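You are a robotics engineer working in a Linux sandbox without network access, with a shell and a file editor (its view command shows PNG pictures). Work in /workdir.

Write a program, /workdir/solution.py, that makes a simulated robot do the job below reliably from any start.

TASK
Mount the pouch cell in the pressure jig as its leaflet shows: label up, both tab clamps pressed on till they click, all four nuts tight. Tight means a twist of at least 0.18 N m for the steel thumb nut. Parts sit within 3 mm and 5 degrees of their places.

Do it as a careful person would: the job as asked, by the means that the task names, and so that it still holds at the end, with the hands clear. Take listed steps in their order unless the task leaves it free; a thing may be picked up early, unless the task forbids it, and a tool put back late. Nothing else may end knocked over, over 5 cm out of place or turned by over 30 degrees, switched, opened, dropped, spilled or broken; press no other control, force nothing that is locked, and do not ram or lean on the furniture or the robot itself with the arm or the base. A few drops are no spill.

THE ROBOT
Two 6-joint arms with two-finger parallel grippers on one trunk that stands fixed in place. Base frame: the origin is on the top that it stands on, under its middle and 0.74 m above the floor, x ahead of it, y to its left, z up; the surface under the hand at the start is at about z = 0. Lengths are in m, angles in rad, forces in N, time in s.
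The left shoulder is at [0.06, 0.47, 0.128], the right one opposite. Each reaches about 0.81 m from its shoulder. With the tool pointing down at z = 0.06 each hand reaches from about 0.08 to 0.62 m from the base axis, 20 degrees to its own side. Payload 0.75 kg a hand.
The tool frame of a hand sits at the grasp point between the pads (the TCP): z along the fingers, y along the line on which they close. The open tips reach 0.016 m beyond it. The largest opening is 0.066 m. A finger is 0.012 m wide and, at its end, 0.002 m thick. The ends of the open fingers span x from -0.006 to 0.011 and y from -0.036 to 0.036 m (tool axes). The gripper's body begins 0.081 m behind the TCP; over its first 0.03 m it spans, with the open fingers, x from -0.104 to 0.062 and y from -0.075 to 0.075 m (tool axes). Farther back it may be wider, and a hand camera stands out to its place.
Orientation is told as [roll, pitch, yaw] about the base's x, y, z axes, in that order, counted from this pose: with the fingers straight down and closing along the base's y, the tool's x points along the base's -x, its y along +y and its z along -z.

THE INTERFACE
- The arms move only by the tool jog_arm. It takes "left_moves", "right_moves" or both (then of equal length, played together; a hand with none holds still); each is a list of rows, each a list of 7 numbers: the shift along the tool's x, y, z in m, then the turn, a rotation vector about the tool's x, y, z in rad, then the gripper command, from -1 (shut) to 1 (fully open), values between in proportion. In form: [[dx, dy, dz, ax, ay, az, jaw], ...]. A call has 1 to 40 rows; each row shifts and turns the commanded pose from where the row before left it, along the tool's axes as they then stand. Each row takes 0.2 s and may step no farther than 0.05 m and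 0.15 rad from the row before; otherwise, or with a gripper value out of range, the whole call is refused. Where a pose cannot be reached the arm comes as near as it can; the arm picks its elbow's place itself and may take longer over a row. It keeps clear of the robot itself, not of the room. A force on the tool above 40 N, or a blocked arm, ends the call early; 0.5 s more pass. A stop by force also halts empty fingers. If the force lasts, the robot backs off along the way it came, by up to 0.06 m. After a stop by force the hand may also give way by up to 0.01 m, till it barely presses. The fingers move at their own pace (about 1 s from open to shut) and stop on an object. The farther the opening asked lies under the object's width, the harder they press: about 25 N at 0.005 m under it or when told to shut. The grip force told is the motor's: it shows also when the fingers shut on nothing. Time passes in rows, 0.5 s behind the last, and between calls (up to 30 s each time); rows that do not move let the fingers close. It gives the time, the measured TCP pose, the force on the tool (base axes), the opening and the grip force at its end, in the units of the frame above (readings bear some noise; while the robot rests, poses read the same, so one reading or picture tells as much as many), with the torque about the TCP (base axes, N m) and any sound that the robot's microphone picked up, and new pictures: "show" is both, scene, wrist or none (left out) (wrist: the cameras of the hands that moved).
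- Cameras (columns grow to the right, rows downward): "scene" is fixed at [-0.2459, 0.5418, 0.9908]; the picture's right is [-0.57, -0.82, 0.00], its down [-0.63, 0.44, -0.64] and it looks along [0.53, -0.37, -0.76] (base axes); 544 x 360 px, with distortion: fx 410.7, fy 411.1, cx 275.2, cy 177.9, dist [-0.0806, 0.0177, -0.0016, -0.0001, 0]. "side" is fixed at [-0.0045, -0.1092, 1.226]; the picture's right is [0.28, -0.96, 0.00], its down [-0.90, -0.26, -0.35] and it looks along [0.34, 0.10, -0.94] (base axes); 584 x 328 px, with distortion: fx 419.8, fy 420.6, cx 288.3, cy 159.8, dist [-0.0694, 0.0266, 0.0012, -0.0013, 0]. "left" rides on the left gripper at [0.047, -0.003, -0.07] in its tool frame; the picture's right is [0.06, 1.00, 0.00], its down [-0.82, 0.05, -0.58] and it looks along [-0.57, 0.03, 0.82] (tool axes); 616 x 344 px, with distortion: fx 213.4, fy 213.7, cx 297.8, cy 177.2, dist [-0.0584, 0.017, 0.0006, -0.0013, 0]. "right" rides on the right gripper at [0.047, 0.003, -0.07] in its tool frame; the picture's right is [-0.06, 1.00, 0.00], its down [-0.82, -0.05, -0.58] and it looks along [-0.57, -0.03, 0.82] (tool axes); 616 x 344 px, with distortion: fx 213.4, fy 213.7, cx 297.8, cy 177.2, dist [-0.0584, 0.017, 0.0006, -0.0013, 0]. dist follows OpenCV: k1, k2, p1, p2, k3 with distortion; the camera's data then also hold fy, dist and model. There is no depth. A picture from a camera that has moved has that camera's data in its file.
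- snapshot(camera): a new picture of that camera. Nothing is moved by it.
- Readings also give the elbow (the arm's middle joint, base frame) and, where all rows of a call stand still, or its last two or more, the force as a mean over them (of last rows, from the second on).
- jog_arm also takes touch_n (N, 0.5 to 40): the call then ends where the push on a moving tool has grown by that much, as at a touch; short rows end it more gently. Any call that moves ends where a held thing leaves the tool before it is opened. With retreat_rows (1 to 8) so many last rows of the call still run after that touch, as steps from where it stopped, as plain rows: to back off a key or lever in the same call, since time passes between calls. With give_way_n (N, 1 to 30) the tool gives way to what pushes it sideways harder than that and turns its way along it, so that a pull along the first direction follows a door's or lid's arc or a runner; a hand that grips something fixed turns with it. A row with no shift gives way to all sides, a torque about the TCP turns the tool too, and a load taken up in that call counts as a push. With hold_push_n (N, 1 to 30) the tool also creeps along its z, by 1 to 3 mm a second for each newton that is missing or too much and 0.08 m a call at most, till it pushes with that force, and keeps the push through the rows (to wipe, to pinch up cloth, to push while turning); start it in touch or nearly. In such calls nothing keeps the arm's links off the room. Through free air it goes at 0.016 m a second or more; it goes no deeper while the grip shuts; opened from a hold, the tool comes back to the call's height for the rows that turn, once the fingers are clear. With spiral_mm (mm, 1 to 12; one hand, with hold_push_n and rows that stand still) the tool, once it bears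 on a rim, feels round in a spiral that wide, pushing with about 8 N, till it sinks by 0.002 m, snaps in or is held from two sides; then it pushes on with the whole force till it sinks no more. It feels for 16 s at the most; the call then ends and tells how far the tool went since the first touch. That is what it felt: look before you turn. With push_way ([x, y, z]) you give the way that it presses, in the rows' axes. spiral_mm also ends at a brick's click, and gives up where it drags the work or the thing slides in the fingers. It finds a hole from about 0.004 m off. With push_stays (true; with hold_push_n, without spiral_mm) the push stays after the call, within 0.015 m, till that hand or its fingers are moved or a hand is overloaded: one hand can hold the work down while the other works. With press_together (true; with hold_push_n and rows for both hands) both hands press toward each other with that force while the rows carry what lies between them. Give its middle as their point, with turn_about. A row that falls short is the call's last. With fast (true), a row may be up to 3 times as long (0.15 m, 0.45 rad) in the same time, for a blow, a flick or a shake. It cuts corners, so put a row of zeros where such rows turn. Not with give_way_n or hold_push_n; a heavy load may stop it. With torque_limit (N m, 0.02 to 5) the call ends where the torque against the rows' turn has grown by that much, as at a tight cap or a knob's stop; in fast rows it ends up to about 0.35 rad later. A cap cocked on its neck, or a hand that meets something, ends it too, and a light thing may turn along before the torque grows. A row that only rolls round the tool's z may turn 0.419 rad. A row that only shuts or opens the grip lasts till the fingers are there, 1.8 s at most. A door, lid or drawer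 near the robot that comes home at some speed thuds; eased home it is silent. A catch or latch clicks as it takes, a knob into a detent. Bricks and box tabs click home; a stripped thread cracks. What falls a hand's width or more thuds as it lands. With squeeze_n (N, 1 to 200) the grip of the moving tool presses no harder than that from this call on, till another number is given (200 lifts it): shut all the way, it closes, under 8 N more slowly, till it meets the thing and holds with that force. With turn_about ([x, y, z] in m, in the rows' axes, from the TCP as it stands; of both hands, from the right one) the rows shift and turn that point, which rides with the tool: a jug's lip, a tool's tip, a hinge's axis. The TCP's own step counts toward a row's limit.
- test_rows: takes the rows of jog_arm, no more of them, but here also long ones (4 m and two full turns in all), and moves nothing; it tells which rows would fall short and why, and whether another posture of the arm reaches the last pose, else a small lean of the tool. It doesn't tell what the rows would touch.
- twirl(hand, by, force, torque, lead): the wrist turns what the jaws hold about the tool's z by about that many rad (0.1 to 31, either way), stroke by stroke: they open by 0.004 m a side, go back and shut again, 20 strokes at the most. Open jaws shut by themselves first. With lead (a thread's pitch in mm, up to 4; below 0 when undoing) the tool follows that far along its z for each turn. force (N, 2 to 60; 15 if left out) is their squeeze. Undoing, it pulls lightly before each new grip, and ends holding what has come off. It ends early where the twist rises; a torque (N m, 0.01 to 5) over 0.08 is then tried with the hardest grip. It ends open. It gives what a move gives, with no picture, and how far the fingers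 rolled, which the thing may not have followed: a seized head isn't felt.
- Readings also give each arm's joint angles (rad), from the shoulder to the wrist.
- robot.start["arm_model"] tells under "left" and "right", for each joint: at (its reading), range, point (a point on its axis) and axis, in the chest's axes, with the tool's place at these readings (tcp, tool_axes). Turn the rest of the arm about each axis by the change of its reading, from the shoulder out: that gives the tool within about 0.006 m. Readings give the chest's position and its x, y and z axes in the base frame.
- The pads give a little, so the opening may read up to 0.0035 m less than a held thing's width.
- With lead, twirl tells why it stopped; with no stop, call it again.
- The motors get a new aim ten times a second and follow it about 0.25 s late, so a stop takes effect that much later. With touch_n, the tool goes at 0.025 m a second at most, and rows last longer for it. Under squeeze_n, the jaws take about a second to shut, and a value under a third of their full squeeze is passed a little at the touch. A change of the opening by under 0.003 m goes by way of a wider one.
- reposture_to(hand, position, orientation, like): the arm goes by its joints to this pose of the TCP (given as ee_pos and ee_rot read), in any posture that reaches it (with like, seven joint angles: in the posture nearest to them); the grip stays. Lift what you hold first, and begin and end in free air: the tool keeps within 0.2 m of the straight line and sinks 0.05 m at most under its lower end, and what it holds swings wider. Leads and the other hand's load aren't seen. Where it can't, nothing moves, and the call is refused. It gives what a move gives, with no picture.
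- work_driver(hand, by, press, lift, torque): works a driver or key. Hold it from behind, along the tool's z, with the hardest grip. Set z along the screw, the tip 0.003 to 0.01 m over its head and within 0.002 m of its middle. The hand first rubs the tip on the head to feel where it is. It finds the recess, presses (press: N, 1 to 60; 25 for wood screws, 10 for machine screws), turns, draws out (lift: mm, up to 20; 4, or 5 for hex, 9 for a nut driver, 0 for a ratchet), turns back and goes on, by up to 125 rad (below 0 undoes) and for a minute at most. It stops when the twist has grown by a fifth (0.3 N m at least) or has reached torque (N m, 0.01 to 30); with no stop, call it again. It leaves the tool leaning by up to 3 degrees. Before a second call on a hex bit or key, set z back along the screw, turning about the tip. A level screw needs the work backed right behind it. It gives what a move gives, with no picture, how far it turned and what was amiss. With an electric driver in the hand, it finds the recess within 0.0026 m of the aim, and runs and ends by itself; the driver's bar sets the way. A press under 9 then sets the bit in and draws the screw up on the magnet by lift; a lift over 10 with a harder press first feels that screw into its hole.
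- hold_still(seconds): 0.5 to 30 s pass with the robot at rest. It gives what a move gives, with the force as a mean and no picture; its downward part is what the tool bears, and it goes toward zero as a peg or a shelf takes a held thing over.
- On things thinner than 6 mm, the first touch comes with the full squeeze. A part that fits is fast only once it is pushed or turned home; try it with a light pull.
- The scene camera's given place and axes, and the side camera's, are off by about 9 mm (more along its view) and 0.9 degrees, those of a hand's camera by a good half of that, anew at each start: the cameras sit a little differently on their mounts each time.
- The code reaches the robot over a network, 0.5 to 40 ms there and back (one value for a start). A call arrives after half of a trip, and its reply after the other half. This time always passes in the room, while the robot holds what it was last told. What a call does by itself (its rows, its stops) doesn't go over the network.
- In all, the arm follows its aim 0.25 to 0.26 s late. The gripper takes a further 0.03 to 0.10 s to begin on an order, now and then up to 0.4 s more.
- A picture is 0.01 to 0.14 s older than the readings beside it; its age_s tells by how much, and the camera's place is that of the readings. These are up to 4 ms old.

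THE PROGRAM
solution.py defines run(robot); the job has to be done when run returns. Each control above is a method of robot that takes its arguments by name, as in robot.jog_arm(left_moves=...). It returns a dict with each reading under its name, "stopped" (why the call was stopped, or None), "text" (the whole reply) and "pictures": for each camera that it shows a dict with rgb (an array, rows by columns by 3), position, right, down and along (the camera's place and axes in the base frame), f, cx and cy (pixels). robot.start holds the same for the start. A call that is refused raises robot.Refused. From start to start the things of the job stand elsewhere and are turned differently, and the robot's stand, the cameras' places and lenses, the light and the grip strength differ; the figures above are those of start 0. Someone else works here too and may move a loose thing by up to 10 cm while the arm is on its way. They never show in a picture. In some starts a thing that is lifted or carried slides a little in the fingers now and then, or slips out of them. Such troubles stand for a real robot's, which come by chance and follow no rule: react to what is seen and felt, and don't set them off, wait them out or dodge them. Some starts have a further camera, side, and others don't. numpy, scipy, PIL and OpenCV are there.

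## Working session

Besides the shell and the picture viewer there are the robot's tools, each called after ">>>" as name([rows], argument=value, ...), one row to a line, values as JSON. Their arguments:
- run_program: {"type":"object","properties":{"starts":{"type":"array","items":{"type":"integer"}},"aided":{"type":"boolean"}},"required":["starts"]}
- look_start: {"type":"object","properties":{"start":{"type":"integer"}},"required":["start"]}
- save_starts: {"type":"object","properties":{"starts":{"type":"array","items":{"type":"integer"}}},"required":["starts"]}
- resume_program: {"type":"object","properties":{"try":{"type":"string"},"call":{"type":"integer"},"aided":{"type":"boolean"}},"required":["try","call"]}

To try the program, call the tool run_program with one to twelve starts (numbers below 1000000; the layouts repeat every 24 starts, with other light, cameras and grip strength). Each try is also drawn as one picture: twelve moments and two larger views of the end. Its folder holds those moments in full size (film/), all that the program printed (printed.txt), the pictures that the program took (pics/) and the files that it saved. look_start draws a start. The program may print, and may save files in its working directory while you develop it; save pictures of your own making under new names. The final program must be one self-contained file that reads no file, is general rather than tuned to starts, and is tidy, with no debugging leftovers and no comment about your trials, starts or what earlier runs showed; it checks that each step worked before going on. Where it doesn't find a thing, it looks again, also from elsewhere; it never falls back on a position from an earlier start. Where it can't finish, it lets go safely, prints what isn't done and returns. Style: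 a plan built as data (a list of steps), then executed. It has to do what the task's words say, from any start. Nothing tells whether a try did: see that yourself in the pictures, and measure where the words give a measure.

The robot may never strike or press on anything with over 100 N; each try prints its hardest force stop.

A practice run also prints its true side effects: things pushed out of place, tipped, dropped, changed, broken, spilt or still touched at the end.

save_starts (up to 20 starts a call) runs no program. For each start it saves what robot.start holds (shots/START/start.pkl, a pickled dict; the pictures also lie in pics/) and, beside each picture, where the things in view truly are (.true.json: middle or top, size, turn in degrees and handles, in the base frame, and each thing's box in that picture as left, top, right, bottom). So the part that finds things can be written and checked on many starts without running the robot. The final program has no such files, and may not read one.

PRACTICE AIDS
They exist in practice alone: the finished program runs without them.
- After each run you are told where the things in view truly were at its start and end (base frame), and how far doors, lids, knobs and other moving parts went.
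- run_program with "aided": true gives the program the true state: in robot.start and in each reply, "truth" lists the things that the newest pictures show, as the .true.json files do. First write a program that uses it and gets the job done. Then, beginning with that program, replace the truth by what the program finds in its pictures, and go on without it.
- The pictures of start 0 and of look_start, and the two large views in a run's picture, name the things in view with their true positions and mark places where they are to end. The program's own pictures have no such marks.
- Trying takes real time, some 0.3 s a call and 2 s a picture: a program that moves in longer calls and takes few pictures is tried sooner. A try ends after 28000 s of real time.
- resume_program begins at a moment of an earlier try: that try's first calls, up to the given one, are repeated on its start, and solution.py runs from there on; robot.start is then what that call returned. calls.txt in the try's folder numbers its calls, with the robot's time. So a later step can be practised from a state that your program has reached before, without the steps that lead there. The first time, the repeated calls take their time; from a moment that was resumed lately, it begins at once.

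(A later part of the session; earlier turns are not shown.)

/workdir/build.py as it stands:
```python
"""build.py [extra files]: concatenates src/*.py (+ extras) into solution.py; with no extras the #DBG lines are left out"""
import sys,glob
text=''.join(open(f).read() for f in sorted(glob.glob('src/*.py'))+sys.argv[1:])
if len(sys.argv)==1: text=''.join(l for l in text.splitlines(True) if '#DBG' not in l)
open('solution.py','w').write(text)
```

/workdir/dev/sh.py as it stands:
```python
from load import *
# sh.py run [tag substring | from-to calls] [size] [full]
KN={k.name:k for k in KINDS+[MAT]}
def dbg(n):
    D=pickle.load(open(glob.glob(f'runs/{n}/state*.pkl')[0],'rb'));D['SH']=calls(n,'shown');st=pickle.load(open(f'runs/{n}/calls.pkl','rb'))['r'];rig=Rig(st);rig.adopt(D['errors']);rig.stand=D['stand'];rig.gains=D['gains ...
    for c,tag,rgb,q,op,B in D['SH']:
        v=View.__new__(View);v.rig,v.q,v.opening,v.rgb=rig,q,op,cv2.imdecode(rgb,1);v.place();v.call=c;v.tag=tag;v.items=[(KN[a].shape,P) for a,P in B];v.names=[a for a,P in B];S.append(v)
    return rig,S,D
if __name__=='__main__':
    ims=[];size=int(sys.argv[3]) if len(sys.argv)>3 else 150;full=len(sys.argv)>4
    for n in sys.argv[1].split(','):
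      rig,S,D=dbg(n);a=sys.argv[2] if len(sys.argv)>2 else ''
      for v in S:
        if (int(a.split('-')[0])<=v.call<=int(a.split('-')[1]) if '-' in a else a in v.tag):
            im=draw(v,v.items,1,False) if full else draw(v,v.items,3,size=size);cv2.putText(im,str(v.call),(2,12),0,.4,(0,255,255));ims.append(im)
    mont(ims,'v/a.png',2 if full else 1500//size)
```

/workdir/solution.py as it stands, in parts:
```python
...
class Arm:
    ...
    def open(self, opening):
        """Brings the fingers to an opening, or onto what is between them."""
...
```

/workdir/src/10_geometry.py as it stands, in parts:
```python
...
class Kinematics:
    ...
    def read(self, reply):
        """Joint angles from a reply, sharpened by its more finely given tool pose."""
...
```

```bash
cd /workdir && python dev/sh.py 039_start131 148-156 420 full; sed -n 1,179p src/25_parts.py
```

```text
@functools.cache
def fingers(opening_mm):
    """Both fingers in the tool frame."""
    pieces = []
    for side in (-1, 1):
        tip, root = (side * (opening_mm / 2 + np.array(y)) for y in ((0, 1.2), (4.8, 25)))
        pieces += [block("black", (-20, 19.3), root, (-38, 15.5), top=((-1, 9), tip)),
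                   block("black", (-26, 21), root, (-49, -38), top=((-20, 19.3), root)),
                   block("black", (-26, 27), root, (-80, -52))]
    return Shape(*pieces)


@functools.cache
def hand(opening_mm):
    """The fingers with their rail, the camera, the bracket opposite it and the motor."""
    hulls = [block("black", span(0, 25), side * (opening_mm / 2 + np.array([3, 25])), (-48, 15.5),
                   top=((-2, 9.5), side * (opening_mm / 2 + np.array([0, 1.5])))) for side in (-1, 1)]
    return Shape(*hulls, *fingers(opening_mm).pieces[2::3], block("black", span(0, 29), span(0, 75), (-111, -78)),
                 block("black", (28, 63), span(0, 12), (-111, -64)),
                 block("black", (-108, -28), span(0, 23), (-115, -84), top=((-83, -28), span(0, 23))),
                 block("black", (-110, 45), span(0, 40), (-150, -111)), barrel("black", (0, 0), 45, (-240, -150)))


POSTS = [(-50, -30), (50, 30), (50, -30), (-50, 30)]
POST_HEIGHT = 83
MAT_TOP = 6 * MM
MAT_HALF = np.array([165, 290]) * MM
PINCH_DEPTH = 11.5 * MM
FINGERTIP = np.array([4, 0, 15.5]) * MM
WORK_AREA = (0.0, -0.18), (0.68, 0.56)


def robot_shape(shoulder):
    """The foot of the arm and the camera pole."""
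    return Shape(barrel("black", shoulder[:2] / MM, 100, (0, 5)), barrel("black", shoulder[:2] / MM, 58, (0, 180)),
                 barrel("black", (0, 0), 52, (0, 40)), barrel("black", (0, 0), 36, (0, 250)))


def mat_shape():
    return Shape(block("mat", span(0, 164.6), span(0, 289.6), (0, 6)),
                 *[block("black", span(100, 20), span(y, 16), (6, 16)) for y in (235, -220)],
                 *[barrel("steel", (-125, y), 3, (6, 21)) for y in (-110, -160, -210, -260)])


def jig_shape():
    pieces = [block("metal", span(0, 64.8), (-89.8, 44.8), (-12.5, 0)),
              block("metal", span(0, 12), (31, 39), (0, 22)), block("metal", span(0, 6), (-39, -31), (0, 22))]
    for x, y in POSTS:
        pieces += [barrel("steel", (x, y), 3.85, (0, POST_HEIGHT - 0.4)),
                   block("metal", np.sign(x) * np.array([26, 33]), np.sign(y) * np.array([17.5, 26.5]), (0, 22))]
    for side, colour in ((1, "red"), (-1, "black")):
        pieces += [block(colour, span(16 * side, 8.85), (-69.2, -50.5), (0, 11)),
                   block(colour, span(16 * side, 8.85), (-81, -69.2), (0, 14)),
                   block("brass", span(16 * side, 7.1), (-68.3, -50.8), (11, 12.2)),
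                   patch(colour, span(44 * side, 5.4), span(-70, 1.1), 0)]
    return Shape(*pieces)


def cell_shape():
    pieces = [block("metal", span(0, 24.8), span(0, 29.7), (0.8, 9.5)),
              patch("white", span(0, 22), (-10, 26), 10), patch("amber", span(0, 22), (-26, -10), 10)]
    for side, colour in ((1, "metal"), (-1, "copper")):
        pieces += [patch(colour, span(16 * side, 4.4), (-66, -36), 4.7),
                   patch("amber", span(16 * side, 5.4), (-36, -30.5), 5)]
    return Shape(*pieces)


def plate_shape(colour, knob, height):
    return Shape(block(colour, span(0, 61.9), span(0, 41.9), (0.3, 8)), barrel(knob, (0, 0), 11, (8, height - 0.4)),
                 *[disc("hole", post, 4.55, 8) for post in POSTS])


def clamp_shape(colour):
    bars = [(3.95, -3.5, 0.9), (0.9, -3.5, 3.95)] if colour == "red" else [(3.95, -2.65, 0.9)]
    return Shape(block(colour, span(0, 9.15), span(0, 12.85), (0.3, 17)),
                 block("brass", span(0, 5), (-8, -5), (-9, 0.3)),
                 *[patch("white", span(0, half_x), span(y, half_y), 18) for half_x, y, half_y in bars])


def spring_shape():
    return Shape(barrel("blue", (0, 0), 7.8, (0.3, 29.7)), *[disc("hole", (0, 0), 4.5, z) for z in (0, 30)])


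def post_tip_shape():
    return Shape(barrel("steel", (0, 0), 3.85, (72, POST_HEIGHT - 0.4)))


def nut_shape():
    """A knurled head on a narrow collar."""
    return Shape(barrel("mirror", (0, 0), 13.9, (3.8, 13.7)), barrel("mirror", (0, 0), 8.5, (0.1, 3.8)),
                 disc("metal", (0, 0), 13.7, 14), disc("metal", (0, 0), 13.7, 3.6),
                 *[disc("hole", (0, 0), 4.15, z) for z in (0, 14)])


def collar_shape():
    return Shape(disc("mirror", (0, 0), 8.5, 0))


@dataclass
class Pinch:
    """Where the fingers close on a part, in mm."""
    point: tuple
    axis: int               # the part's axis along which they close; None for any way across something round
    width: float
    ahead: float = 3.5      # where the point comes on the tool's x axis
    mounts: bool = True     # whether the part can be mounted when held so


@dataclass(eq=False)
class Kind:
    name: str
    count: int
    shape: Shape
    period: float               # the turn about its z axis after which it is the same again; 0 if round
    pinches: tuple = ()
    ways: tuple = ((0, 0),)     # the ways it can lie, the handiest first, as (axis, degrees) from upright
    foot: float = 0.0           # how far its lowest edge is above what it stands on
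    flips: bool = False         # whether it is the same upside down
    dip: float = 0.0            # it is brought to its seat tipped by this angle about its x axis

    @functools.cache
    def lying(self, axis, degrees):
        """Its pose when it lies tipped so on the origin."""
        tipped = about(axis, degrees * DEG)
        skin = self.shape.skin @ tipped.T
        return frame([*-(skin.min(0) + skin.max(0))[:2] / 2, self.foot - skin[:, 2].min()], tipped)

    def rests(self):
        """Poses on the origin for each way to lie and to be turned."""
        for axis, degrees in self.ways:
            pose = self.lying(axis, degrees)
            period = 2 * np.pi if degrees % 180 else self.period
            count = int(period * length(carry(pose, self.shape.skin)[:, :2]).max() / (8 * MM)) + 1
            for yaw in np.arange(count) * period / count:
                yield turned(yaw) @ pose

    def overturned(self, pose):
        return pose @ frame(self.shape.middle, about(0, np.pi)) @ frame(-self.shape.middle)

    def righted(self, pose):
        """The same pose, told with the z axis upward if the kind flips and with the x axis level if it is round."""
        if self.flips and pose[2, 2] < 0:
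            pose = self.overturned(pose)
        if self.period:
            return pose
        axis = pose[:3, 2]
        level = unit(np.cross(axis + 1e-9, UP))
        return (frame(carry(pose, self.shape.middle), np.c_[level, np.cross(axis, level), axis])
                @ frame(-self.shape.middle))

    def spins(self):
        """The turns about its z axis that leave it the same."""
        return [turned(yaw) for yaw in np.arange(0, 6.28, self.period or 15 * DEG)]


CLAMP_PINCHES = (Pinch((0, -3, 10), 0, 18.5), Pinch((0, 3, 10), 0, 18.5), Pinch((0, 0, 10), 1, 26.5),
                 Pinch((0, 5, 9), 2, 18), Pinch((0, -6, 4.5), 2, 27))
CLAMP_WAYS = ((0, -25), (0, 90), (0, -90), (1, 90), (1, -90), (0, 180))
SIDE_PINCHES = (*[Pinch((0, y, 5.5), 0, 50, mounts=False) for y in (-24, -17, 17, 24)],
                *[Pinch((x, 0, 5.5), 1, 60, mounts=False) for x in (-13, 0, 13)])
KNOB_PINCHES = (Pinch((0, 0, 15), None, 22),)
NUT_PINCH = Pinch((0, 0, 7), None, 28, ahead=3)
MAT = Kind("kit mat", 1, mat_shape(), 2 * np.pi)
JIG = Kind("jig base", 1, jig_shape(), 2 * np.pi, foot=3.5 * MM)
TOP_PLATE = Kind("top plate", 1, plate_shape("black", "yellow", 30), np.pi, KNOB_PINCHES)
PRESSURE_PLATE = Kind("pressure plate", 1, plate_shape("metal", "metal", 27), np.pi, KNOB_PINCHES)
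# The cell is let go with its thin tabs dipped toward the terminals, so that they come down gently.
CELL = Kind("pouch cell", 1, cell_shape(), 2 * np.pi, (Pinch((0, 0, 7.7), 0, 50, ahead=0.8), *SIDE_PINCHES),
            dip=5 * DEG)
PAD = Kind("silicone pad", 2, Shape(block("orange", span(0, 24.9), span(0, 29.9), (0.4, 7.7))), np.pi,
           (Pinch((0, 0, 4.8), 0, 50, ahead=0.8), *SIDE_PINCHES), flips=True)
RED_CLAMP = Kind("red tab clamp", 1, clamp_shape("red"), 2 * np.pi, CLAMP_PINCHES, CLAMP_WAYS)
BLACK_CLAMP = Kind("black tab clamp", 1, clamp_shape("black"), 2 * np.pi, CLAMP_PINCHES, CLAMP_WAYS)
SPRING = Kind("spring", 4, spring_shape(), 0, (Pinch((0, 0, 15), None, 16), Pinch((0, 0, 15), 2, 30)),
              ((0, 0), (0, 90)), flips=True)
NUT = Kind("thumb nut", 4, nut_shape(), 0, (NUT_PINCH, Pinch((0, 0, 7), 2, 14)), ((0, 0), (0, 33), (0, 90), (0, 180)))
KINDS = [JIG, TOP_PLATE, PRESSURE_PLATE, CELL, PAD, RED_CLAMP, SPRING, BLACK_CLAMP, NUT]
```

View /workdir/v/a.png

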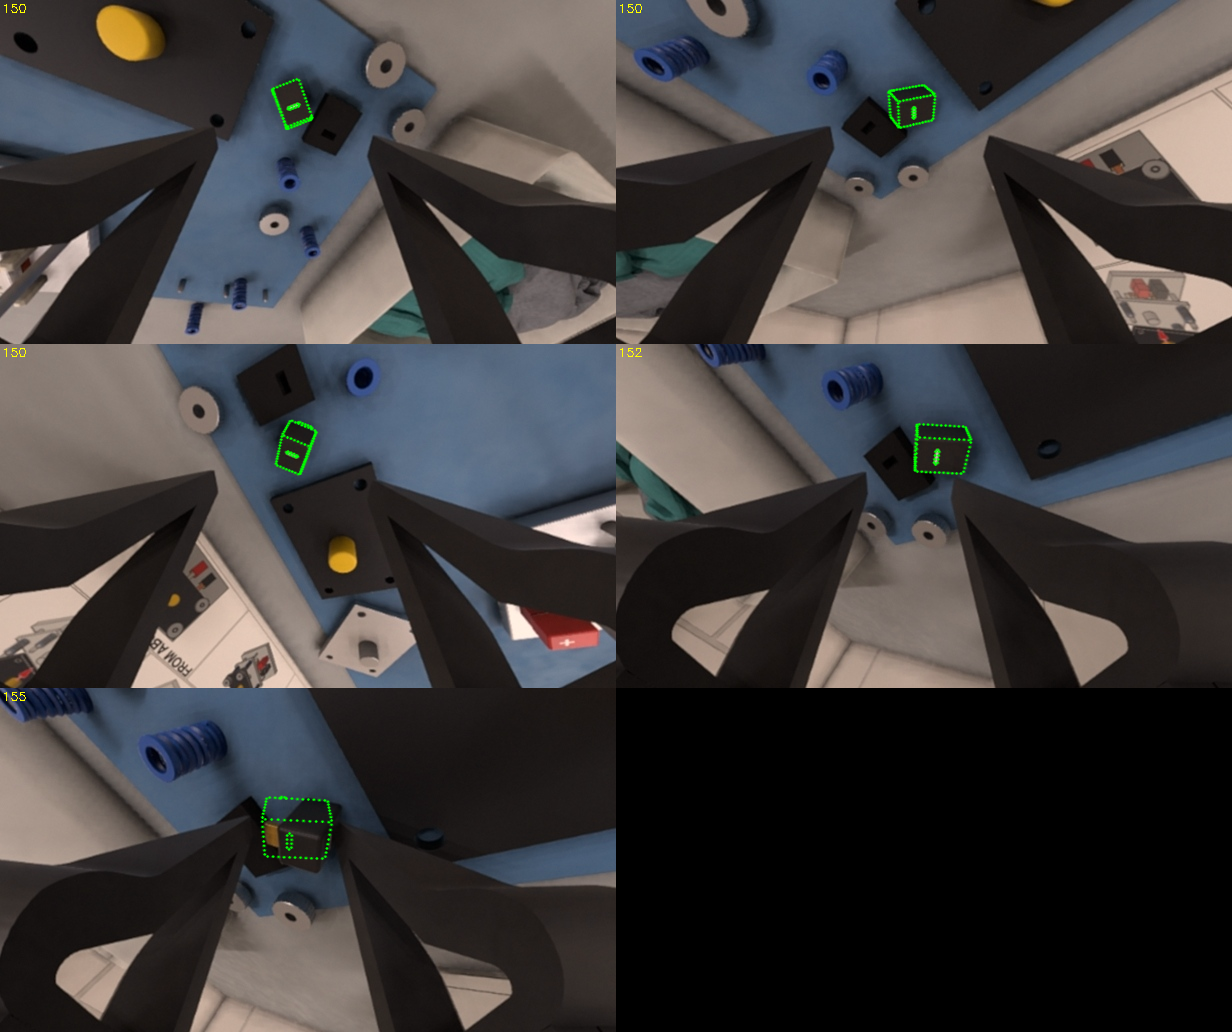

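```bash
cd /workdir && sed -n 1,30p src/10_geometry.py; grep -n "^RES" dev/rec.py; free -g | head -2; ps aux | grep mem.log | head
```

```text
import functools
import itertools
import re
from dataclasses import dataclass

import cv2
import numpy as np
from scipy.spatial import cKDTree
from scipy.spatial.transform import Rotation

cv2.setNumThreads(1)

MM = 0.001
DEG = np.pi / 180
HAND = "left"
UP = np.array([0.0, 0.0, 1.0])


class Trouble(Exception):
    """An attempt did not work; the message says what was seen or felt."""


# ---------------------------------------------------------------- geometry

def rot(vector):
    return Rotation.from_rotvec(vector).as_matrix()


def rotvec(matrix):
    return Rotation.from_matrix(matrix).as_rotvec()
               total        used        free      shared  buff/cache   available
Mem:               3           0           2           0           0           3
agent    28809  0.0  0.0   4320  2644 ?        S    07:00   0:00 grep mem.log
```

```bash
cd /workdir && python - <<'E'
p='src/10_geometry.py'
s=open(p).read()
doc='''"""Mounts the pouch cell in the pressure jig with the left arm.

The hand camera first surveys the table, which also tells the errors of the arm's readings. Each part is then found by
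fitting its shape to close pictures, measured again in the fingers, mounted, and checked on its seat. The steps are
listed in build_plan at the end of the file.
"""
'''
open(p,'w').write(doc+s)
E
grep -n "RES" dev/rec.py | head; python build.py dev/rec.py; tail -5 solution.py
```

```text
12:            o=pickle.load(open('/workdir/runs/'+RES.split('/')[0]+'/calls.pkl','rb'))['r'];s.start={**robot.start,'pictures':o['pictures'],'arm_model':o['arm_model']}
32:CATCH=2;FIT=[];RES='039_start127/state673.pkl';LASTT=[None]
39:        NCALL[0]=int(RES.split('state')[1][:-4]);restore(f,RES);D=pickle.load(open('/workdir/runs/'+RES,'rb'));steps=steps[min(D.get('total',24)-D['left'],len(steps)-1):]
_run=run
def run(robot):
    try: _run(Rec(robot));AFTER(FIT[0])
    except Exception: log('CRASH',traceback.format_exc())
    dump(FIT[0])
```

>>> run_program(starts=[132,133,134,135,136,137,138,139,140,141,142,143])

```text
start 132: the program ran to its end; ended at 1614 s after 999 calls; force stops 0; side effects: none; picture: runs/041_start132/film.png
truly, at the start (base frame, m): jig base middle [0.346, 0.228, 0.056], turned 8.0 degrees; silicone pad middle [0.131, 0.223, 0.004], turned 117.0 degrees; silicone pad middle [0.212, 0.427, 0.01], turned 5.0 degrees; pouch cell middle [0.122, 0.339, 0.005], turned 16.0 degrees; pressure plate middle [0.368, 0.393, 0.02], turned -108.0 degrees; black top plate middle [0.475, 0.12, 0.021], turned -90.0 degrees; blue spring middle [0.261, 0.351, 0.021], turned 144.0 degrees; blue spring middle [0.391, -0.012, 0.021], turned -24.0 degrees; blue spring middle [0.526, -0.07, 0.021], turned -37.0 degrees; blue spring middle [0.4, -0.076, 0.021], turned -117.0 degrees; black tab clamp middle [0.338, -0.074, 0.016], turned 47.0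 degrees; red tab clamp middle [0.511, 0.381, 0.016], turned 64.0 degrees; steel thumb nut middle [0.153, 0.099, 0.007], turned 138.0 degrees; steel thumb nut middle [0.261, -0.068, 0.013], turned -125.0 degrees; steel thumb nut middle [0.438, 0.009, 0.013], turned -141.0 degrees; steel thumb nut middle [0.323, 0.101, 0.013], turned -100.0 degrees
truly, at the end (base frame, m): jig base middle [0.346, 0.228, 0.056], turned 7.0 degrees; silicone pad middle [0.344, 0.25, 0.025], turned -173.0 degrees; silicone pad middle [0.344, 0.25, 0.043], turned -173.0 degrees; pouch cell middle [0.346, 0.232, 0.034], turned 7.0 degrees; pressure plate middle [0.344, 0.25, 0.061], turned -173.0 degrees; black top plate middle [0.343, 0.251, 0.1], turned -173.0 degrees; blue spring middle [0.29, 0.274, 0.07], turned 120.0 degrees; blue spring middle [0.397, 0.227, 0.07], turned -63.0 degrees; blue spring middle [0.389, 0.286, 0.07], turned -60.0 degrees; black tab clamp middle [0.336, 0.18, 0.041], turned 6.0 degrees; red tab clamp middle [0.368, 0.184, 0.041], turned 7.0 degrees; steel thumb nut middle [0.29, 0.274, 0.1], turned 25.0 degrees; steel thumb nut middle [0.397, 0.227, 0.1], turned -113.0 degrees; steel thumb nut middle [0.389, 0.286, 0.1], turned 142.0 degrees; steel thumb nut middle [0.298, 0.214, 0.1], turned -157.0 degrees; grey t-shirt middle [0.37, -0.468, 0.03], its own corners (two of the hem, then the upper outer ends) [[0.424, -0.538, 0.005], [0.407, -0.556, 0.006], [0.341, -0.51, 0.005], [0.358, -0.532, 0.005]], the middle of its top edge [0.337, -0.41, 0.032], 14% lying open
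lay in the lower pad: the silicone pad is no longer where it was
All four nuts resist a twist of 0.23 N m.
The cell is mounted.

start 133: the program ran to its end; ended at 1632 s after 962 calls; force stops 0; side effects: none; picture: runs/041_start133/film.png
truly, at the start (base frame, m): jig base middle [0.18, 0.203, 0.053], turned -34.0 degrees; silicone pad middle [0.242, 0.361, 0.01], turned -180.0 degrees; silicone pad middle [0.27, 0.44, 0.01], turned -90.0 degrees; pouch cell middle [0.438, 0.389, 0.011], turned -92.0 degrees; pressure plate middle [0.475, 0.28, 0.02], turned -90.0 degrees; black top plate middle [0.475, 0.12, 0.021], turned -90.0 degrees; blue spring middle [0.155, 0.064, 0.015], turned 52.0 degrees; blue spring middle [0.325, 0.315, 0.021], turned 157.0 degrees; blue spring middle [0.399, 0.135, 0.021], turned -178.0 degrees; blue spring middle [0.381, 0.051, 0.021], turned -98.0 degrees; black tab clamp middle [0.527, 0.003, 0.016], turned 103.0 degrees; red tab clamp middle [0.19, 0.478, 0.01], turned 55.0 degrees; steel thumb nut middle [0.483, -0.052, 0.013], turned 140.0 degrees; steel thumb nut middle [0.395, 0.326, 0.013], turned -160.0 degrees; steel thumb nut middle [0.308, -0.085, 0.011], turned -142.0 degrees; steel thumb nut middle [0.318, 0.134, 0.013], turned -81.0 degrees
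truly, at the end (base frame, m): jig base middle [0.177, 0.203, 0.053], turned -36.0 degrees; silicone pad middle [0.191, 0.221, 0.023], turned 144.0 degrees; silicone pad middle [0.191, 0.221, 0.041], turned 144.0 degrees; pouch cell middle [0.18, 0.206, 0.032], turned -36.0 degrees; pressure plate middle [0.19, 0.222, 0.058], turned 144.0 degrees; black top plate middle [0.188, 0.222, 0.097], turned -36.0 degrees; blue spring middle [0.132, 0.227, 0.065], turned 122.0 degrees; blue spring middle [0.213, 0.169, 0.069], turned 149.0 degrees; black tab clamp middle [0.138, 0.175, 0.036], turned -36.0 degrees; red tab clamp middle [0.164, 0.156, 0.038], turned -35.0 degrees; steel thumb nut middle [0.212, 0.168, 0.099], turned 43.0 degrees; steel thumb nut middle [0.247, 0.217, 0.1], turned 102.0 degrees; steel thumb nut middle [0.166, 0.275, 0.096], turned -2.0 degrees; steel thumb nut middle [0.131, 0.227, 0.095], turned 131.0 degrees; grey t-shirt middle [0.37, -0.468, 0.03], its own corners (two of the hem, then the upper outer ends) [[0.424, -0.538, 0.005], [0.407, -0.556, 0.006], [0.341, -0.51, 0.005], [0.358, -0.532, 0.005]], the middle of its top edge [0.337, -0.41, 0.032], 14% lying open; laundry basket middle [0.375, -0.35, 0.042], turned -90.0 degrees
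All four nuts resist a twist of 0.23 N m.
The cell is mounted.

start 134: the program ran to its end; ended at 1682 s after 1031 calls; force stops 0; side effects: none; picture: runs/041_start134/film.png
truly, at the start (base frame, m): jig base middle [0.315, 0.244, 0.056], turned -92.0 degrees; silicone pad middle [0.158, 0.177, 0.004], turned -129.0 degrees; silicone pad middle [0.056, 0.298, 0.004], turned 47.0 degrees; pouch cell middle [0.269, 0.441, 0.011], turned -103.0 degrees; pressure plate middle [0.489, 0.357, 0.02], turned -71.0 degrees; black top plate middle [0.475, 0.12, 0.021], turned -90.0 degrees; blue spring middle [0.188, -0.002, 0.007], turned -93.0 degrees; blue spring middle [0.381, -0.036, 0.021], turned -81.0 degrees; blue spring middle [0.404, 0.023, 0.021], turned 35.0 degrees; blue spring middle [0.346, 0.121, 0.021], turned -3.0 degrees; black tab clamp middle [0.52, -0.091, 0.01], turned 153.0 degrees; red tab clamp middle [0.503, 0.467, 0.017], turned 17.0 degrees; steel thumb nut middle [0.524, -0.003, 0.013], turned 61.0 degrees; steel thumb nut middle [0.422, -0.065, 0.013], turned -116.0 degrees; steel thumb nut middle [0.311, 0.072, 0.013], turned 175.0 degrees; steel thumb nut middle [0.194, -0.07, 0.007], turned -69.0 degrees
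truly, at the end (base frame, m): jig base middle [0.315, 0.244, 0.056], turned -93.0 degrees; silicone pad middle [0.338, 0.243, 0.044], turned -93.0 degrees; silicone pad middle [0.338, 0.243, 0.026], turned 87.0 degrees; pouch cell middle [0.319, 0.243, 0.035], turned -93.0 degrees; pressure plate middle [0.338, 0.243, 0.061], turned -93.0 degrees; black top plate middle [0.338, 0.243, 0.1], turned -93.0 degrees; blue spring middle [0.37, 0.292, 0.07], turned -173.0 degrees; blue spring middle [0.365, 0.192, 0.07], turned -67.0 degrees; blue spring middle [0.305, 0.195, 0.07], turned 29.0 degrees; blue spring middle [0.311, 0.294, 0.07], turned 24.0 degrees; black tab clamp middle [0.27, 0.262, 0.041], turned -93.0 degrees; red tab clamp middle [0.268, 0.23, 0.041], turned -92.0 degrees; steel thumb nut middle [0.37, 0.291, 0.1], turned 84.0 degrees; steel thumb nut middle [0.305, 0.194, 0.1], turned 163.0 degrees; steel thumb nut middle [0.31, 0.294, 0.1], turned 161.0 degrees; steel thumb nut middle [0.365, 0.192, 0.1], turned 97.0 degrees
lay in the cell, label up: the pouch cell is no longer where it was
put on spring 1: the spring has slid too far in the fingers
All four nuts resist a twist of 0.24 N m.
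The cell is mounted.

start 135: the program ran to its end; ended at 3735 s after 2077 calls; force stops 0; side effects: none; picture: runs/041_start135/film.png
truly, at the start (base frame, m): jig base middle [0.297, 0.21, 0.056], turned -90.0 degrees; silicone pad middle [0.306, 0.056, 0.01], turned -91.0 degrees; silicone pad middle [0.529, 0.379, 0.01], turned -95.0 degrees; pouch cell middle [0.379, 0.395, 0.011], turned -90.0 degrees; pressure plate middle [0.436, 0.271, 0.02], turned 95.0 degrees; black top plate middle [0.475, 0.12, 0.021], turned -90.0 degrees; blue spring middle [0.196, 0.364, 0.015], turned 179.0 degrees; blue spring middle [0.175, 0.261, 0.015], turned 32.0 degrees; blue spring middle [0.351, -0.055, 0.021], turned 128.0 degrees; blue spring middle [0.106, 0.149, 0.015], turned 111.0 degrees; black tab clamp middle [0.294, -0.101, 0.014], turned -156.0 degrees; red tab clamp middle [0.404, 0.475, 0.016], turned 48.0 degrees; steel thumb nut middle [0.23, -0.042, 0.013], turned -153.0 degrees; steel thumb nut middle [0.469, 0.028, 0.013], turned 111.0 degrees; steel thumb nut middle [0.467, -0.043, 0.013], turned -64.0 degrees; steel thumb nut middle [0.159, 0.036, 0.007], turned -176.0 degrees
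truly, at the end (base frame, m): jig base middle [0.281, 0.2, 0.056], turned -103.0 degrees; silicone pad middle [0.303, 0.194, 0.026], turned -103.0 degrees; silicone pad middle [0.302, 0.194, 0.044], turned -103.0 degrees; pouch cell middle [0.285, 0.199, 0.035], turned -103.0 degrees; pressure plate middle [0.303, 0.196, 0.061], turned 77.0 degrees; black top plate middle [0.303, 0.195, 0.101], turned -103.0 degrees; blue spring middle [0.285, 0.25, 0.071], turned 55.0 degrees; blue spring middle [0.343, 0.237, 0.071], turned 145.0 degrees; blue spring middle [0.261, 0.153, 0.071], turned 122.0 degrees; black tab clamp middle [0.239, 0.226, 0.041], turned -103.0 degrees; red tab clamp middle [0.232, 0.195, 0.041], turned -104.0 degrees; steel thumb nut middle [0.285, 0.25, 0.101], turned 9.0 degrees; steel thumb nut middle [0.487, 0.226, 0.019], turned 0.0 degrees; steel thumb nut middle [0.32, 0.139, 0.101], turned -55.0 degrees; steel thumb nut middle [0.262, 0.153, 0.101], turned 100.0 degrees; grey t-shirt middle [0.37, -0.472, 0.03], its own corners (two of the hem, then the upper outer ends) [[0.424, -0.541, 0.005], [0.407, -0.56, 0.006], [0.341, -0.514, 0.005], [0.358, -0.535, 0.005]], the middle of its top edge [0.337, -0.413, 0.032], 14% lying open
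put on the pressure plate: the pressure plate does not go all the way down
put on the top plate: the top plate does not go all the way down
screw on nut 1: the arm did not get through: stopped in row 8 (left hand): the held thing left the tool; the commanded pose is now the measured one
screw on nut 2: the fingers do not hold the thumb nut as they should
screw on nut 2: there is no way to grip the thumb nut
screw on nut 2: there is no way to grip the thumb nut
screw on nut 2: the thumb nut is no longer where it was
screw on nut 3: the jig is not where it was
screw on nut 4: no loose thumb nut is in sight
screw on nut 4: no loose thumb nut is in sight
screw on nut 4: no loose thumb nut is in sight
screw on nut 4: no loose thumb nut is in sight
screw on nut 4: no loose thumb nut is in sight
screw on nut 4: no loose thumb nut is in sight
screw on nut 4: no loose thumb nut is in sight
Not done: screw on nut 4; tighten the nuts crosswise; see that both clamps hold

start 136: the program ran to its end; ended at 1616 s after 976 calls; force stops 1, the hardest at 40 N; side effects: none; picture: runs/041_start136/film.png
truly, at the start (base frame, m): jig base middle [0.297, 0.21, 0.056], turned -90.0 degrees; silicone pad middle [0.142, 0.209, 0.004], turned 24.0 degrees; silicone pad middle [0.147, 0.291, 0.004], turned 87.0 degrees; pouch cell middle [0.379, 0.395, 0.011], turned -90.0 degrees; pressure plate middle [0.477, 0.289, 0.02], turned -18.0 degrees; black top plate middle [0.494, 0.142, 0.021], turned -7.0 degrees; blue spring middle [0.215, 0.035, 0.021], turned -87.0 degrees; blue spring middle [0.435, -0.024, 0.021], turned -131.0 degrees; blue spring middle [0.483, -0.095, 0.007], turned -179.0 degrees; blue spring middle [0.114, 0.072, 0.015], turned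 -34.0 degrees; black tab clamp middle [0.44, -0.083, 0.012], turned 161.0 degrees; red tab clamp middle [0.278, 0.378, 0.016], turned 132.0 degrees; steel thumb nut middle [0.277, 0.053, 0.013], turned 25.0 degrees; steel thumb nut middle [0.076, -0.053, 0.007], turned -158.0 degrees; steel thumb nut middle [0.114, 0.127, 0.007], turned 172.0 degrees; steel thumb nut middle [0.548, 0.004, 0.01], turned -64.0 degrees
truly, at the end (base frame, m): jig base middle [0.298, 0.21, 0.056], turned -91.0 degrees; silicone pad middle [0.32, 0.21, 0.025], turned 90.0 degrees; silicone pad middle [0.321, 0.209, 0.043], turned -90.0 degrees; pouch cell middle [0.302, 0.21, 0.034], turned -90.0 degrees; pressure plate middle [0.321, 0.21, 0.061], turned -90.0 degrees; black top plate middle [0.321, 0.21, 0.1], turned -91.0 degrees; blue spring middle [0.291, 0.26, 0.07], turned -70.0 degrees; blue spring middle [0.29, 0.16, 0.07], turned -158.0 degrees; blue spring middle [0.351, 0.26, 0.07], turned -110.0 degrees; blue spring middle [0.35, 0.16, 0.07], turned -24.0 degrees; black tab clamp middle [0.252, 0.226, 0.041], turned -91.0 degrees; red tab clamp middle [0.252, 0.194, 0.041], turned -90.0 degrees; steel thumb nut middle [0.291, 0.26, 0.1], turned -98.0 degrees; steel thumb nut middle [0.35, 0.159, 0.1], turned 7.0 degrees; steel thumb nut middle [0.29, 0.16, 0.1], turned 118.0 degrees; steel thumb nut middle [0.351, 0.259, 0.1], turned -59.0 degrees
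lay in the upper pad: the arm did not get through: stopped in row 1 (left hand): the force on the tool passed its limit at 40 N (the readings are from after the stop); the commanded pose is now the measured one
All four nuts resist a twist of 0.22 N m.
The cell is mounted.

start 137: the program ran to its end; ended at 1463 s after 898 calls; force stops 0; side effects: none; picture: runs/041_start137/film.png
truly, at the start (base frame, m): jig base middle [0.285, 0.234, 0.056], turned -79.0 degrees; silicone pad middle [0.19, 0.37, 0.008], turned -20.0 degrees; silicone pad middle [0.227, 0.463, 0.01], turned 114.0 degrees; pouch cell middle [0.379, 0.395, 0.011], turned -90.0 degrees; pressure plate middle [0.475, 0.28, 0.02], turned -90.0 degrees; black top plate middle [0.452, 0.119, 0.021], turned -148.0 degrees; blue spring middle [0.332, 0.342, 0.021], turned 165.0 degrees; blue spring middle [0.36, -0.095, 0.007], turned -180.0 degrees; blue spring middle [0.434, -0.047, 0.021], turned -149.0 degrees; blue spring middle [0.191, 0.062, 0.015], turned -65.0 degrees; black tab clamp middle [0.324, -0.093, 0.01], turned -77.0 degrees; red tab clamp middle [0.285, 0.346, 0.016], turned 43.0 degrees; steel thumb nut middle [0.312, 0.105, 0.013], turned 32.0 degrees; steel thumb nut middle [0.323, 0.052, 0.013], turned 46.0 degrees; steel thumb nut middle [0.408, 0.004, 0.013], turned -16.0 degrees; steel thumb nut middle [0.201, 0.118, 0.008], turned -102.0 degrees
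truly, at the end (base frame, m): jig base middle [0.285, 0.234, 0.056], turned -79.0 degrees; silicone pad middle [0.307, 0.238, 0.044], turned -79.0 degrees; silicone pad middle [0.307, 0.238, 0.026], turned 101.0 degrees; pouch cell middle [0.289, 0.235, 0.035], turned -79.0 degrees; pressure plate middle [0.307, 0.238, 0.061], turned -79.0 degrees; black top plate middle [0.307, 0.238, 0.1], turned -79.0 degrees; blue spring middle [0.346, 0.195, 0.07], turned -146.0 degrees; blue spring middle [0.327, 0.292, 0.07], turned 11.0 degrees; blue spring middle [0.287, 0.184, 0.07], turned 172.0 degrees; blue spring middle [0.268, 0.281, 0.07], turned -24.0 degrees; black tab clamp middle [0.237, 0.241, 0.041], turned -79.0 degrees; red tab clamp middle [0.243, 0.209, 0.041], turned -80.0 degrees; steel thumb nut middle [0.287, 0.183, 0.1], turned 5.0 degrees; steel thumb nut middle [0.268, 0.281, 0.1], turned 33.0 degrees; steel thumb nut middle [0.346, 0.194, 0.1], turned 12.0 degrees; steel thumb nut middle [0.327, 0.292, 0.1], turned -9.0 degrees
All four nuts resist a twist of 0.24 N m.
The cell is mounted.

start 138: the program ran to its end; ended at 1749 s after 1050 calls; force stops 0; side effects: none; picture: runs/041_start138/film.png
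truly, at the start (base frame, m): jig base middle [0.298, 0.21, 0.056], turned -90.0 degrees; silicone pad middle [0.188, 0.411, 0.007], turned -91.0 degrees; silicone pad middle [0.267, 0.451, 0.01], turned -2.0 degrees; pouch cell middle [0.348, 0.366, 0.011], turned 13.0 degrees; pressure plate middle [0.495, 0.35, 0.02], turned -111.0 degrees; black top plate middle [0.475, 0.074, 0.021], turned 102.0 degrees; blue spring middle [0.136, 0.068, 0.015], turned -131.0 degrees; blue spring middle [0.191, -0.073, 0.015], turned -123.0 degrees; blue spring middle [0.183, 0.112, 0.015], turned 142.0 degrees; blue spring middle [0.391, 0.105, 0.021], turned 121.0 degrees; black tab clamp middle [0.263, 0.117, 0.016], turned -37.0 degrees; red tab clamp middle [0.195, 0.297, 0.01], turned 177.0 degrees; steel thumb nut middle [0.193, 0.346, 0.007], turned 71.0 degrees; steel thumb nut middle [0.377, -0.06, 0.013], turned -81.0 degrees; steel thumb nut middle [0.289, 0.054, 0.013], turned -109.0 degrees; steel thumb nut middle [0.244, -0.065, 0.013], turned -135.0 degrees
truly, at the end (base frame, m): jig base middle [0.299, 0.214, 0.056], turned -92.0 degrees; silicone pad middle [0.321, 0.213, 0.025], turned -91.0 degrees; silicone pad middle [0.321, 0.213, 0.043], turned 89.0 degrees; pouch cell middle [0.303, 0.213, 0.034], turned -91.0 degrees; pressure plate middle [0.321, 0.213, 0.061], turned -92.0 degrees; black top plate middle [0.322, 0.213, 0.1], turned 88.0 degrees; blue spring middle [0.29, 0.164, 0.07], turned -112.0 degrees; blue spring middle [0.293, 0.264, 0.07], turned -66.0 degrees; blue spring middle [0.35, 0.163, 0.07], turned 155.0 degrees; blue spring middle [0.353, 0.262, 0.07], turned 95.0 degrees; black tab clamp middle [0.253, 0.231, 0.041],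 turned -92.0 degrees; red tab clamp middle [0.252, 0.199, 0.041], turned -91.0 degrees; steel thumb nut middle [0.35, 0.162, 0.1], turned -22.0 degrees; steel thumb nut middle [0.353, 0.262, 0.099], turned 136.0 degrees; steel thumb nut middle [0.293, 0.264, 0.1], turned 161.0 degrees; steel thumb nut middle [0.29, 0.164, 0.1], turned -95.0 degrees
All four nuts resist a twist of 0.21 N m.
The cell is mounted.

start 139: the program ran to its end; ended at 1520 s after 928 calls; force stops 0; side effects: none; picture: runs/041_start139/film.png
truly, at the start (base frame, m): jig base middle [0.303, 0.207, 0.056], turned 87.0 degrees; silicone pad middle [0.46, 0.348, 0.01], turned 78.0 degrees; silicone pad middle [0.418, 0.462, 0.01], turned 91.0 degrees; pouch cell middle [0.349, 0.377, 0.011], turned -179.0 degrees; pressure plate middle [0.469, 0.238, 0.02], turned -178.0 degrees; black top plate middle [0.475, 0.12, 0.021], turned -90.0 degrees; blue spring middle [0.167, 0.255, 0.015], turned -152.0 degrees; blue spring middle [0.31, 0.05, 0.021], turned 179.0 degrees; blue spring middle [0.306, 0.298, 0.021], turned -130.0 degrees; blue spring middle [0.403, 0.018, 0.021], turned 92.0 degrees; black tab clamp middle [0.53, -0.042, 0.016], turned -2.0 degrees; red tab clamp middle [0.156, 0.379, 0.01], turned 75.0 degrees; steel thumb nut middle [0.195, 0.298, 0.007], turned -86.0 degrees; steel thumb nut middle [0.143, 0.134, 0.007], turned 63.0 degrees; steel thumb nut middle [0.321, 0.095, 0.013], turned -114.0 degrees; steel thumb nut middle [0.428, -0.058, 0.013], turned 88.0 degrees
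truly, at the end (base frame, m): jig base middle [0.302, 0.207, 0.056], turned 85.0 degrees; silicone pad middle [0.28, 0.209, 0.025], turned 85.0 degrees; silicone pad middle [0.279, 0.209, 0.043], turned 85.0 degrees; pouch cell middle [0.297, 0.208, 0.034], turned 85.0 degrees; pressure plate middle [0.279, 0.209, 0.061], turned 85.0 degrees; black top plate middle [0.279, 0.21, 0.1], turned -95.0 degrees; blue spring middle [0.253, 0.262, 0.07], turned -164.0 degrees; blue spring middle [0.313, 0.256, 0.07], turned -142.0 degrees; blue spring middle [0.305, 0.157, 0.07], turned -93.0 degrees; blue spring middle [0.244, 0.163, 0.07], turned 108.0 degrees; black tab clamp middle [0.346, 0.187, 0.041], turned 85.0 degrees; red tab clamp middle [0.349, 0.219, 0.041], turned 85.0 degrees; steel thumb nut middle [0.254, 0.262, 0.1], turned -37.0 degrees; steel thumb nut middle [0.245, 0.162, 0.1], turned -36.0 degrees; steel thumb nut middle [0.304, 0.157, 0.1], turned -121.0 degrees; steel thumb nut middle [0.314, 0.257, 0.1], turned 75.0 degrees
lay in the lower pad: the silicone pad is no longer where it was
press on the red clamp: the arm did not get through: out of reach
All four nuts resist a twist of 0.23 N m.
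The cell is mounted.

start 140: the program ran to its end; ended at 761 s after 504 calls; force stops 0; side effects: none; picture: runs/041_start140/film.png
truly, at the start (base frame, m): jig base middle [0.149, 0.184, 0.053], turned 7.0 degrees; silicone pad middle [0.251, 0.334, 0.01], turned 84.0 degrees; silicone pad middle [0.213, 0.441, 0.01], turned 133.0 degrees; pouch cell middle [0.331, 0.462, 0.011], turned -84.0 degrees; pressure plate middle [0.475, 0.28, 0.02], turned -90.0 degrees; black top plate middle [0.475, 0.12, 0.021], turned -90.0 degrees; blue spring middle [0.226, 0.036, 0.021], turned -131.0 degrees; blue spring middle [0.452, -0.045, 0.021], turned 174.0 degrees; blue spring middle [0.554, -0.083, 0.015], turned -71.0 degrees; blue spring middle [0.339, -0.093, 0.015], turned 48.0 degrees; black tab clamp middle [0.397, 0.072, 0.016], turned 172.0 degrees; red tab clamp middle [0.386, 0.209, 0.016], turned 174.0 degrees; steel thumb nut middle [0.043, 0.084, 0.007], turned -29.0 degrees; steel thumb nut middle [0.279, -0.04, 0.013], turned -87.0 degrees; steel thumb nut middle [0.364, 0.317, 0.013], turned 3.0 degrees; steel thumb nut middle [0.549, -0.034, 0.008], turned 66.0 degrees
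truly, at the end (base frame, m): jig base middle [0.15, 0.185, 0.053], turned 7.0 degrees; silicone pad middle [0.147, 0.207, 0.04], turned 7.0 degrees; silicone pad middle [0.148, 0.206, 0.023], turned 7.0 degrees; pouch cell middle [0.15, 0.189, 0.032], turned 7.0 degrees; pressure plate middle [0.147, 0.207, 0.058], turned -173.0 degrees; black top plate middle [0.147, 0.207, 0.097], turned -173.0 degrees; blue spring middle [0.1, 0.172, 0.066], turned -122.0 degrees; blue spring middle [0.094, 0.231, 0.065], turned 148.0 degrees; blue spring middle [0.193, 0.243, 0.068], turned -164.0 degrees; blue spring middle [0.2, 0.183, 0.07], turned 91.0 degrees; black tab clamp middle [0.14, 0.137, 0.038], turned 6.0 degrees; red tab clamp middle [0.172, 0.14, 0.039], turned 6.0 degrees; steel thumb nut middle [0.043, 0.084, 0.007], turned -29.0 degrees; steel thumb nut middle [0.279, -0.04, 0.013], turned -87.0 degrees; steel thumb nut middle [0.364, 0.317, 0.013], turned 3.0 degrees; steel thumb nut middle [0.549, -0.034, 0.008], turned 66.0 degrees
put on spring 2: the spring is no longer where it was
screw on nut 1: the arm did not get through: out of reach
get clear: the arm did not get through: out of reach
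get clear: the arm did not get through: out of reach
get clear: the arm did not get through: out of reach
draw the hand clear: the arm did not get through: out of reach
Not done: screw on nut 1; screw on nut 2; screw on nut 3; screw on nut 4; tighten the nuts crosswise; see that both clamps hold

start 141: the program ran to its end; ended at 1753 s after 1096 calls; force stops 0; side effects: none; picture: runs/041_start141/film.png
truly, at the start (base frame, m): jig base middle [0.201, 0.203, 0.053], turned -12.0 degrees; silicone pad middle [0.4, 0.475, 0.01], turned 96.0 degrees; silicone pad middle [0.245, 0.339, 0.01], turned 119.0 degrees; pouch cell middle [0.379, 0.395, 0.011], turned -90.0 degrees; pressure plate middle [0.43, 0.282, 0.02], turned 74.0 degrees; black top plate middle [0.495, 0.095, 0.021], turned 1.0 degrees; blue spring middle [0.194, -0.011, 0.007], turned 100.0 degrees; blue spring middle [0.389, 0.068, 0.021], turned 101.0 degrees; blue spring middle [0.359, 0.106, 0.021], turned 144.0 degrees; blue spring middle [0.332, -0.036, 0.021], turned -158.0 degrees; black tab clamp middle [0.548, -0.062, 0.014], turned 0.0 degrees; red tab clamp middle [0.525, 0.474, 0.016], turned 81.0 degrees; steel thumb nut middle [0.53, 0.0, 0.013], turned 95.0 degrees; steel thumb nut middle [0.126, 0.074, 0.007], turned 98.0 degrees; steel thumb nut middle [0.429, -0.009, 0.013], turned -144.0 degrees; steel thumb nut middle [0.43, -0.057, 0.013], turned 176.0 degrees
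truly, at the end (base frame, m): jig base middle [0.198, 0.202, 0.053], turned -16.0 degrees; silicone pad middle [0.205, 0.223, 0.023], turned -16.0 degrees; silicone pad middle [0.204, 0.224, 0.041], turned -15.0 degrees; pouch cell middle [0.2, 0.207, 0.032], turned -16.0 degrees; pressure plate middle [0.203, 0.224, 0.059], turned -16.0 degrees; black top plate middle [0.201, 0.225, 0.098], turned -16.0 degrees; blue spring middle [0.163, 0.266, 0.065], turned -128.0 degrees; blue spring middle [0.146, 0.209, 0.065], turned 53.0 degrees; blue spring middle [0.259, 0.24, 0.071], turned 143.0 degrees; blue spring middle [0.243, 0.182, 0.071], turned -126.0 degrees; black tab clamp middle [0.171, 0.162, 0.037], turned -15.0 degrees; red tab clamp middle [0.202, 0.154, 0.039], turned -15.0 degrees; steel thumb nut middle [0.161, 0.267, 0.095], turned -49.0 degrees; steel thumb nut middle [0.241, 0.182, 0.101], turned 32.0 degrees; steel thumb nut middle [0.145, 0.209, 0.095], turned 75.0 degrees; steel thumb nut middle [0.257, 0.24, 0.101], turned 108.0 degrees
put on the pressure plate: the arm did not get through: stopped in row 8 (left hand): the held thing left the tool; the commanded pose is now the measured one
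put on the top plate: the top plate does not go all the way down
All four nuts resist a twist of 0.22 N m.
The cell is mounted.

start 142: the program ran to its end; ended at 1407 s after 864 calls; force stops 1, the hardest at 40 N; side effects: none; picture: runs/041_start142/film.png
truly, at the start (base frame, m): jig base middle [0.211, 0.185, 0.054], turned 97.0 degrees; silicone pad middle [0.27, 0.35, 0.01], turned -90.0 degrees; silicone pad middle [0.179, 0.345, 0.007], turned 126.0 degrees; pouch cell middle [0.206, 0.441, 0.011], turned 58.0 degrees; pressure plate middle [0.475, 0.28, 0.02], turned -90.0 degrees; black top plate middle [0.475, 0.12, 0.021], turned -90.0 degrees; blue spring middle [0.377, -0.095, 0.007], turned 0.0 degrees; blue spring middle [0.25, -0.05, 0.021], turned 75.0 degrees; blue spring middle [0.192, -0.075, 0.015], turned -149.0 degrees; blue spring middle [0.334, -0.05, 0.021], turned 97.0 degrees; black tab clamp middle [0.139, 0.015, 0.01], turned 92.0 degrees; red tab clamp middle [0.4, 0.35, 0.016], turned -90.0 degrees; steel thumb nut middle [0.549, -0.077, 0.01], turned -128.0 degrees; steel thumb nut middle [0.399, 0.124, 0.013], turned -43.0 degrees; steel thumb nut middle [0.425, -0.047, 0.013], turned 167.0 degrees; steel thumb nut middle [0.494, -0.065, 0.013], turned -12.0 degrees
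truly, at the end (base frame, m): jig base middle [0.209, 0.183, 0.054], turned 95.0 degrees; silicone pad middle [0.187, 0.181, 0.04], turned -85.0 degrees; silicone pad middle [0.188, 0.181, 0.023], turned 95.0 degrees; pouch cell middle [0.205, 0.182, 0.033], turned 95.0 degrees; pressure plate middle [0.186, 0.181, 0.058], turned -85.0 degrees; black top plate middle [0.183, 0.181, 0.097], turned -85.0 degrees; blue spring middle [0.16, 0.129, 0.066], turned -1.0 degrees; blue spring middle [0.21, 0.234, 0.069], turned 87.0 degrees; blue spring middle [0.219, 0.134, 0.069], turned -123.0 degrees; blue spring middle [0.151, 0.228, 0.065], turned 108.0 degrees; black tab clamp middle [0.257, 0.172, 0.041], turned 96.0 degrees; red tab clamp middle [0.254, 0.204, 0.041], turned 96.0 degrees; steel thumb nut middle [0.55, -0.078, 0.01], turned -127.0 degrees; steel thumb nut middle [0.218, 0.134, 0.1], turned 168.0 degrees; steel thumb nut middle [0.149, 0.228, 0.095], turned 24.0 degrees; steel thumb nut middle [0.209, 0.234, 0.099], turned -123.0 degrees
lay in the lower pad: the arm did not get through: stopped in row 6 (left hand): the force on the tool passed its limit at 40 N (the readings are from after the stop); the commanded pose is now the measured one
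lay in the cell, label up: the fingers do not get down round the pouch cell
screw on nut 4: there is no way to grip the thumb nut
screw on nut 4: there is no way to grip the thumb nut
screw on nut 4: there is no way to grip the thumb nut
screw on nut 4: there is no way to grip the thumb nut
screw on nut 4: there is no way to grip the thumb nut
screw on nut 4: there is no way to grip the thumb nut
screw on nut 4: there is no way to grip the thumb nut
Not done: screw on nut 4; tighten the nuts crosswise; see that both clamps hold

start 143: the program ran to its end; ended at 1553 s after 943 calls; force stops 0; side effects: none; picture: runs/041_start143/film.png
truly, at the start (base frame, m): jig base middle [0.297, 0.21, 0.056], turned -90.0 degrees; silicone pad middle [0.402, 0.407, 0.01], turned 77.0 degrees; silicone pad middle [0.207, 0.438, 0.01], turned -160.0 degrees; pouch cell middle [0.288, 0.444, 0.011], turned -177.0 degrees; pressure plate middle [0.475, 0.28, 0.02], turned -90.0 degrees; black top plate middle [0.322, -0.032, 0.021], turned -177.0 degrees; blue spring middle [0.109, -0.064, 0.015], turned 174.0 degrees; blue spring middle [0.344, 0.116, 0.021], turned -1.0 degrees; blue spring middle [0.168, 0.147, 0.015], turned -13.0 degrees; black tab clamp middle [0.329, 0.068, 0.016], turned 99.0 degrees; red tab clamp middle [0.568, 0.179, 0.01], turned -9.0 degrees; steel thumb nut middle [0.171, 0.248, 0.007], turned 74.0 degrees; steel thumb nut middle [0.425, 0.008, 0.013], turned -88.0 degrees; steel thumb nut middle [0.352, 0.307, 0.013], turned -45.0 degrees; steel thumb nut middle [0.216, 0.102, 0.013], turned -39.0 degrees; grey t-shirt middle [0.37, -0.468, 0.03], its own corners (two of the hem, then the upper outer ends) [[0.424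, -0.538, 0.005], [0.407, -0.556, 0.006], [0.341, -0.51, 0.005], [0.358, -0.532, 0.005]], the middle of its top edge [0.337, -0.41, 0.032], 14% lying open
truly, at the end (base frame, m): jig base middle [0.297, 0.21, 0.056], turned -90.0 degrees; silicone pad middle [0.32, 0.21, 0.025], turned 90.0 degrees; silicone pad middle [0.321, 0.21, 0.043], turned 90.0 degrees; pouch cell middle [0.302, 0.21, 0.034], turned -90.0 degrees; pressure plate middle [0.32, 0.21, 0.061], turned -90.0 degrees; black top plate middle [0.32, 0.211, 0.1], turned -90.0 degrees; blue spring middle [0.35, 0.261, 0.07], turned -156.0 degrees; blue spring middle [0.35, 0.16, 0.07], turned 21.0 degrees; black tab clamp middle [0.251, 0.226, 0.041], turned -90.0 degrees; red tab clamp middle [0.251, 0.194, 0.041], turned -91.0 degrees; steel thumb nut middle [0.35, 0.26, 0.1], turned -77.0 degrees; steel thumb nut middle [0.35, 0.16, 0.1], turned -157.0 degrees; steel thumb nut middle [0.29, 0.26, 0.1], turned -126.0 degrees; steel thumb nut middle [0.29, 0.16, 0.1], turned -156.0 degrees; jig kit board middle [0.375, 0.21, 0.01], turned -90.0 degrees; grey t-shirt middle [0.37, -0.468, 0.03], its own corners (two of the hem, then the upper outer ends) [[0.424, -0.538, 0.005], [0.407, -0.556, 0.006], [0.341, -0.51, 0.005], [0.358, -0.532, 0.005]], the middle of its top edge [0.337, -0.41, 0.032], 14% lying open
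All four nuts resist a twist of 0.23 N m.
The cell is mounted.
```

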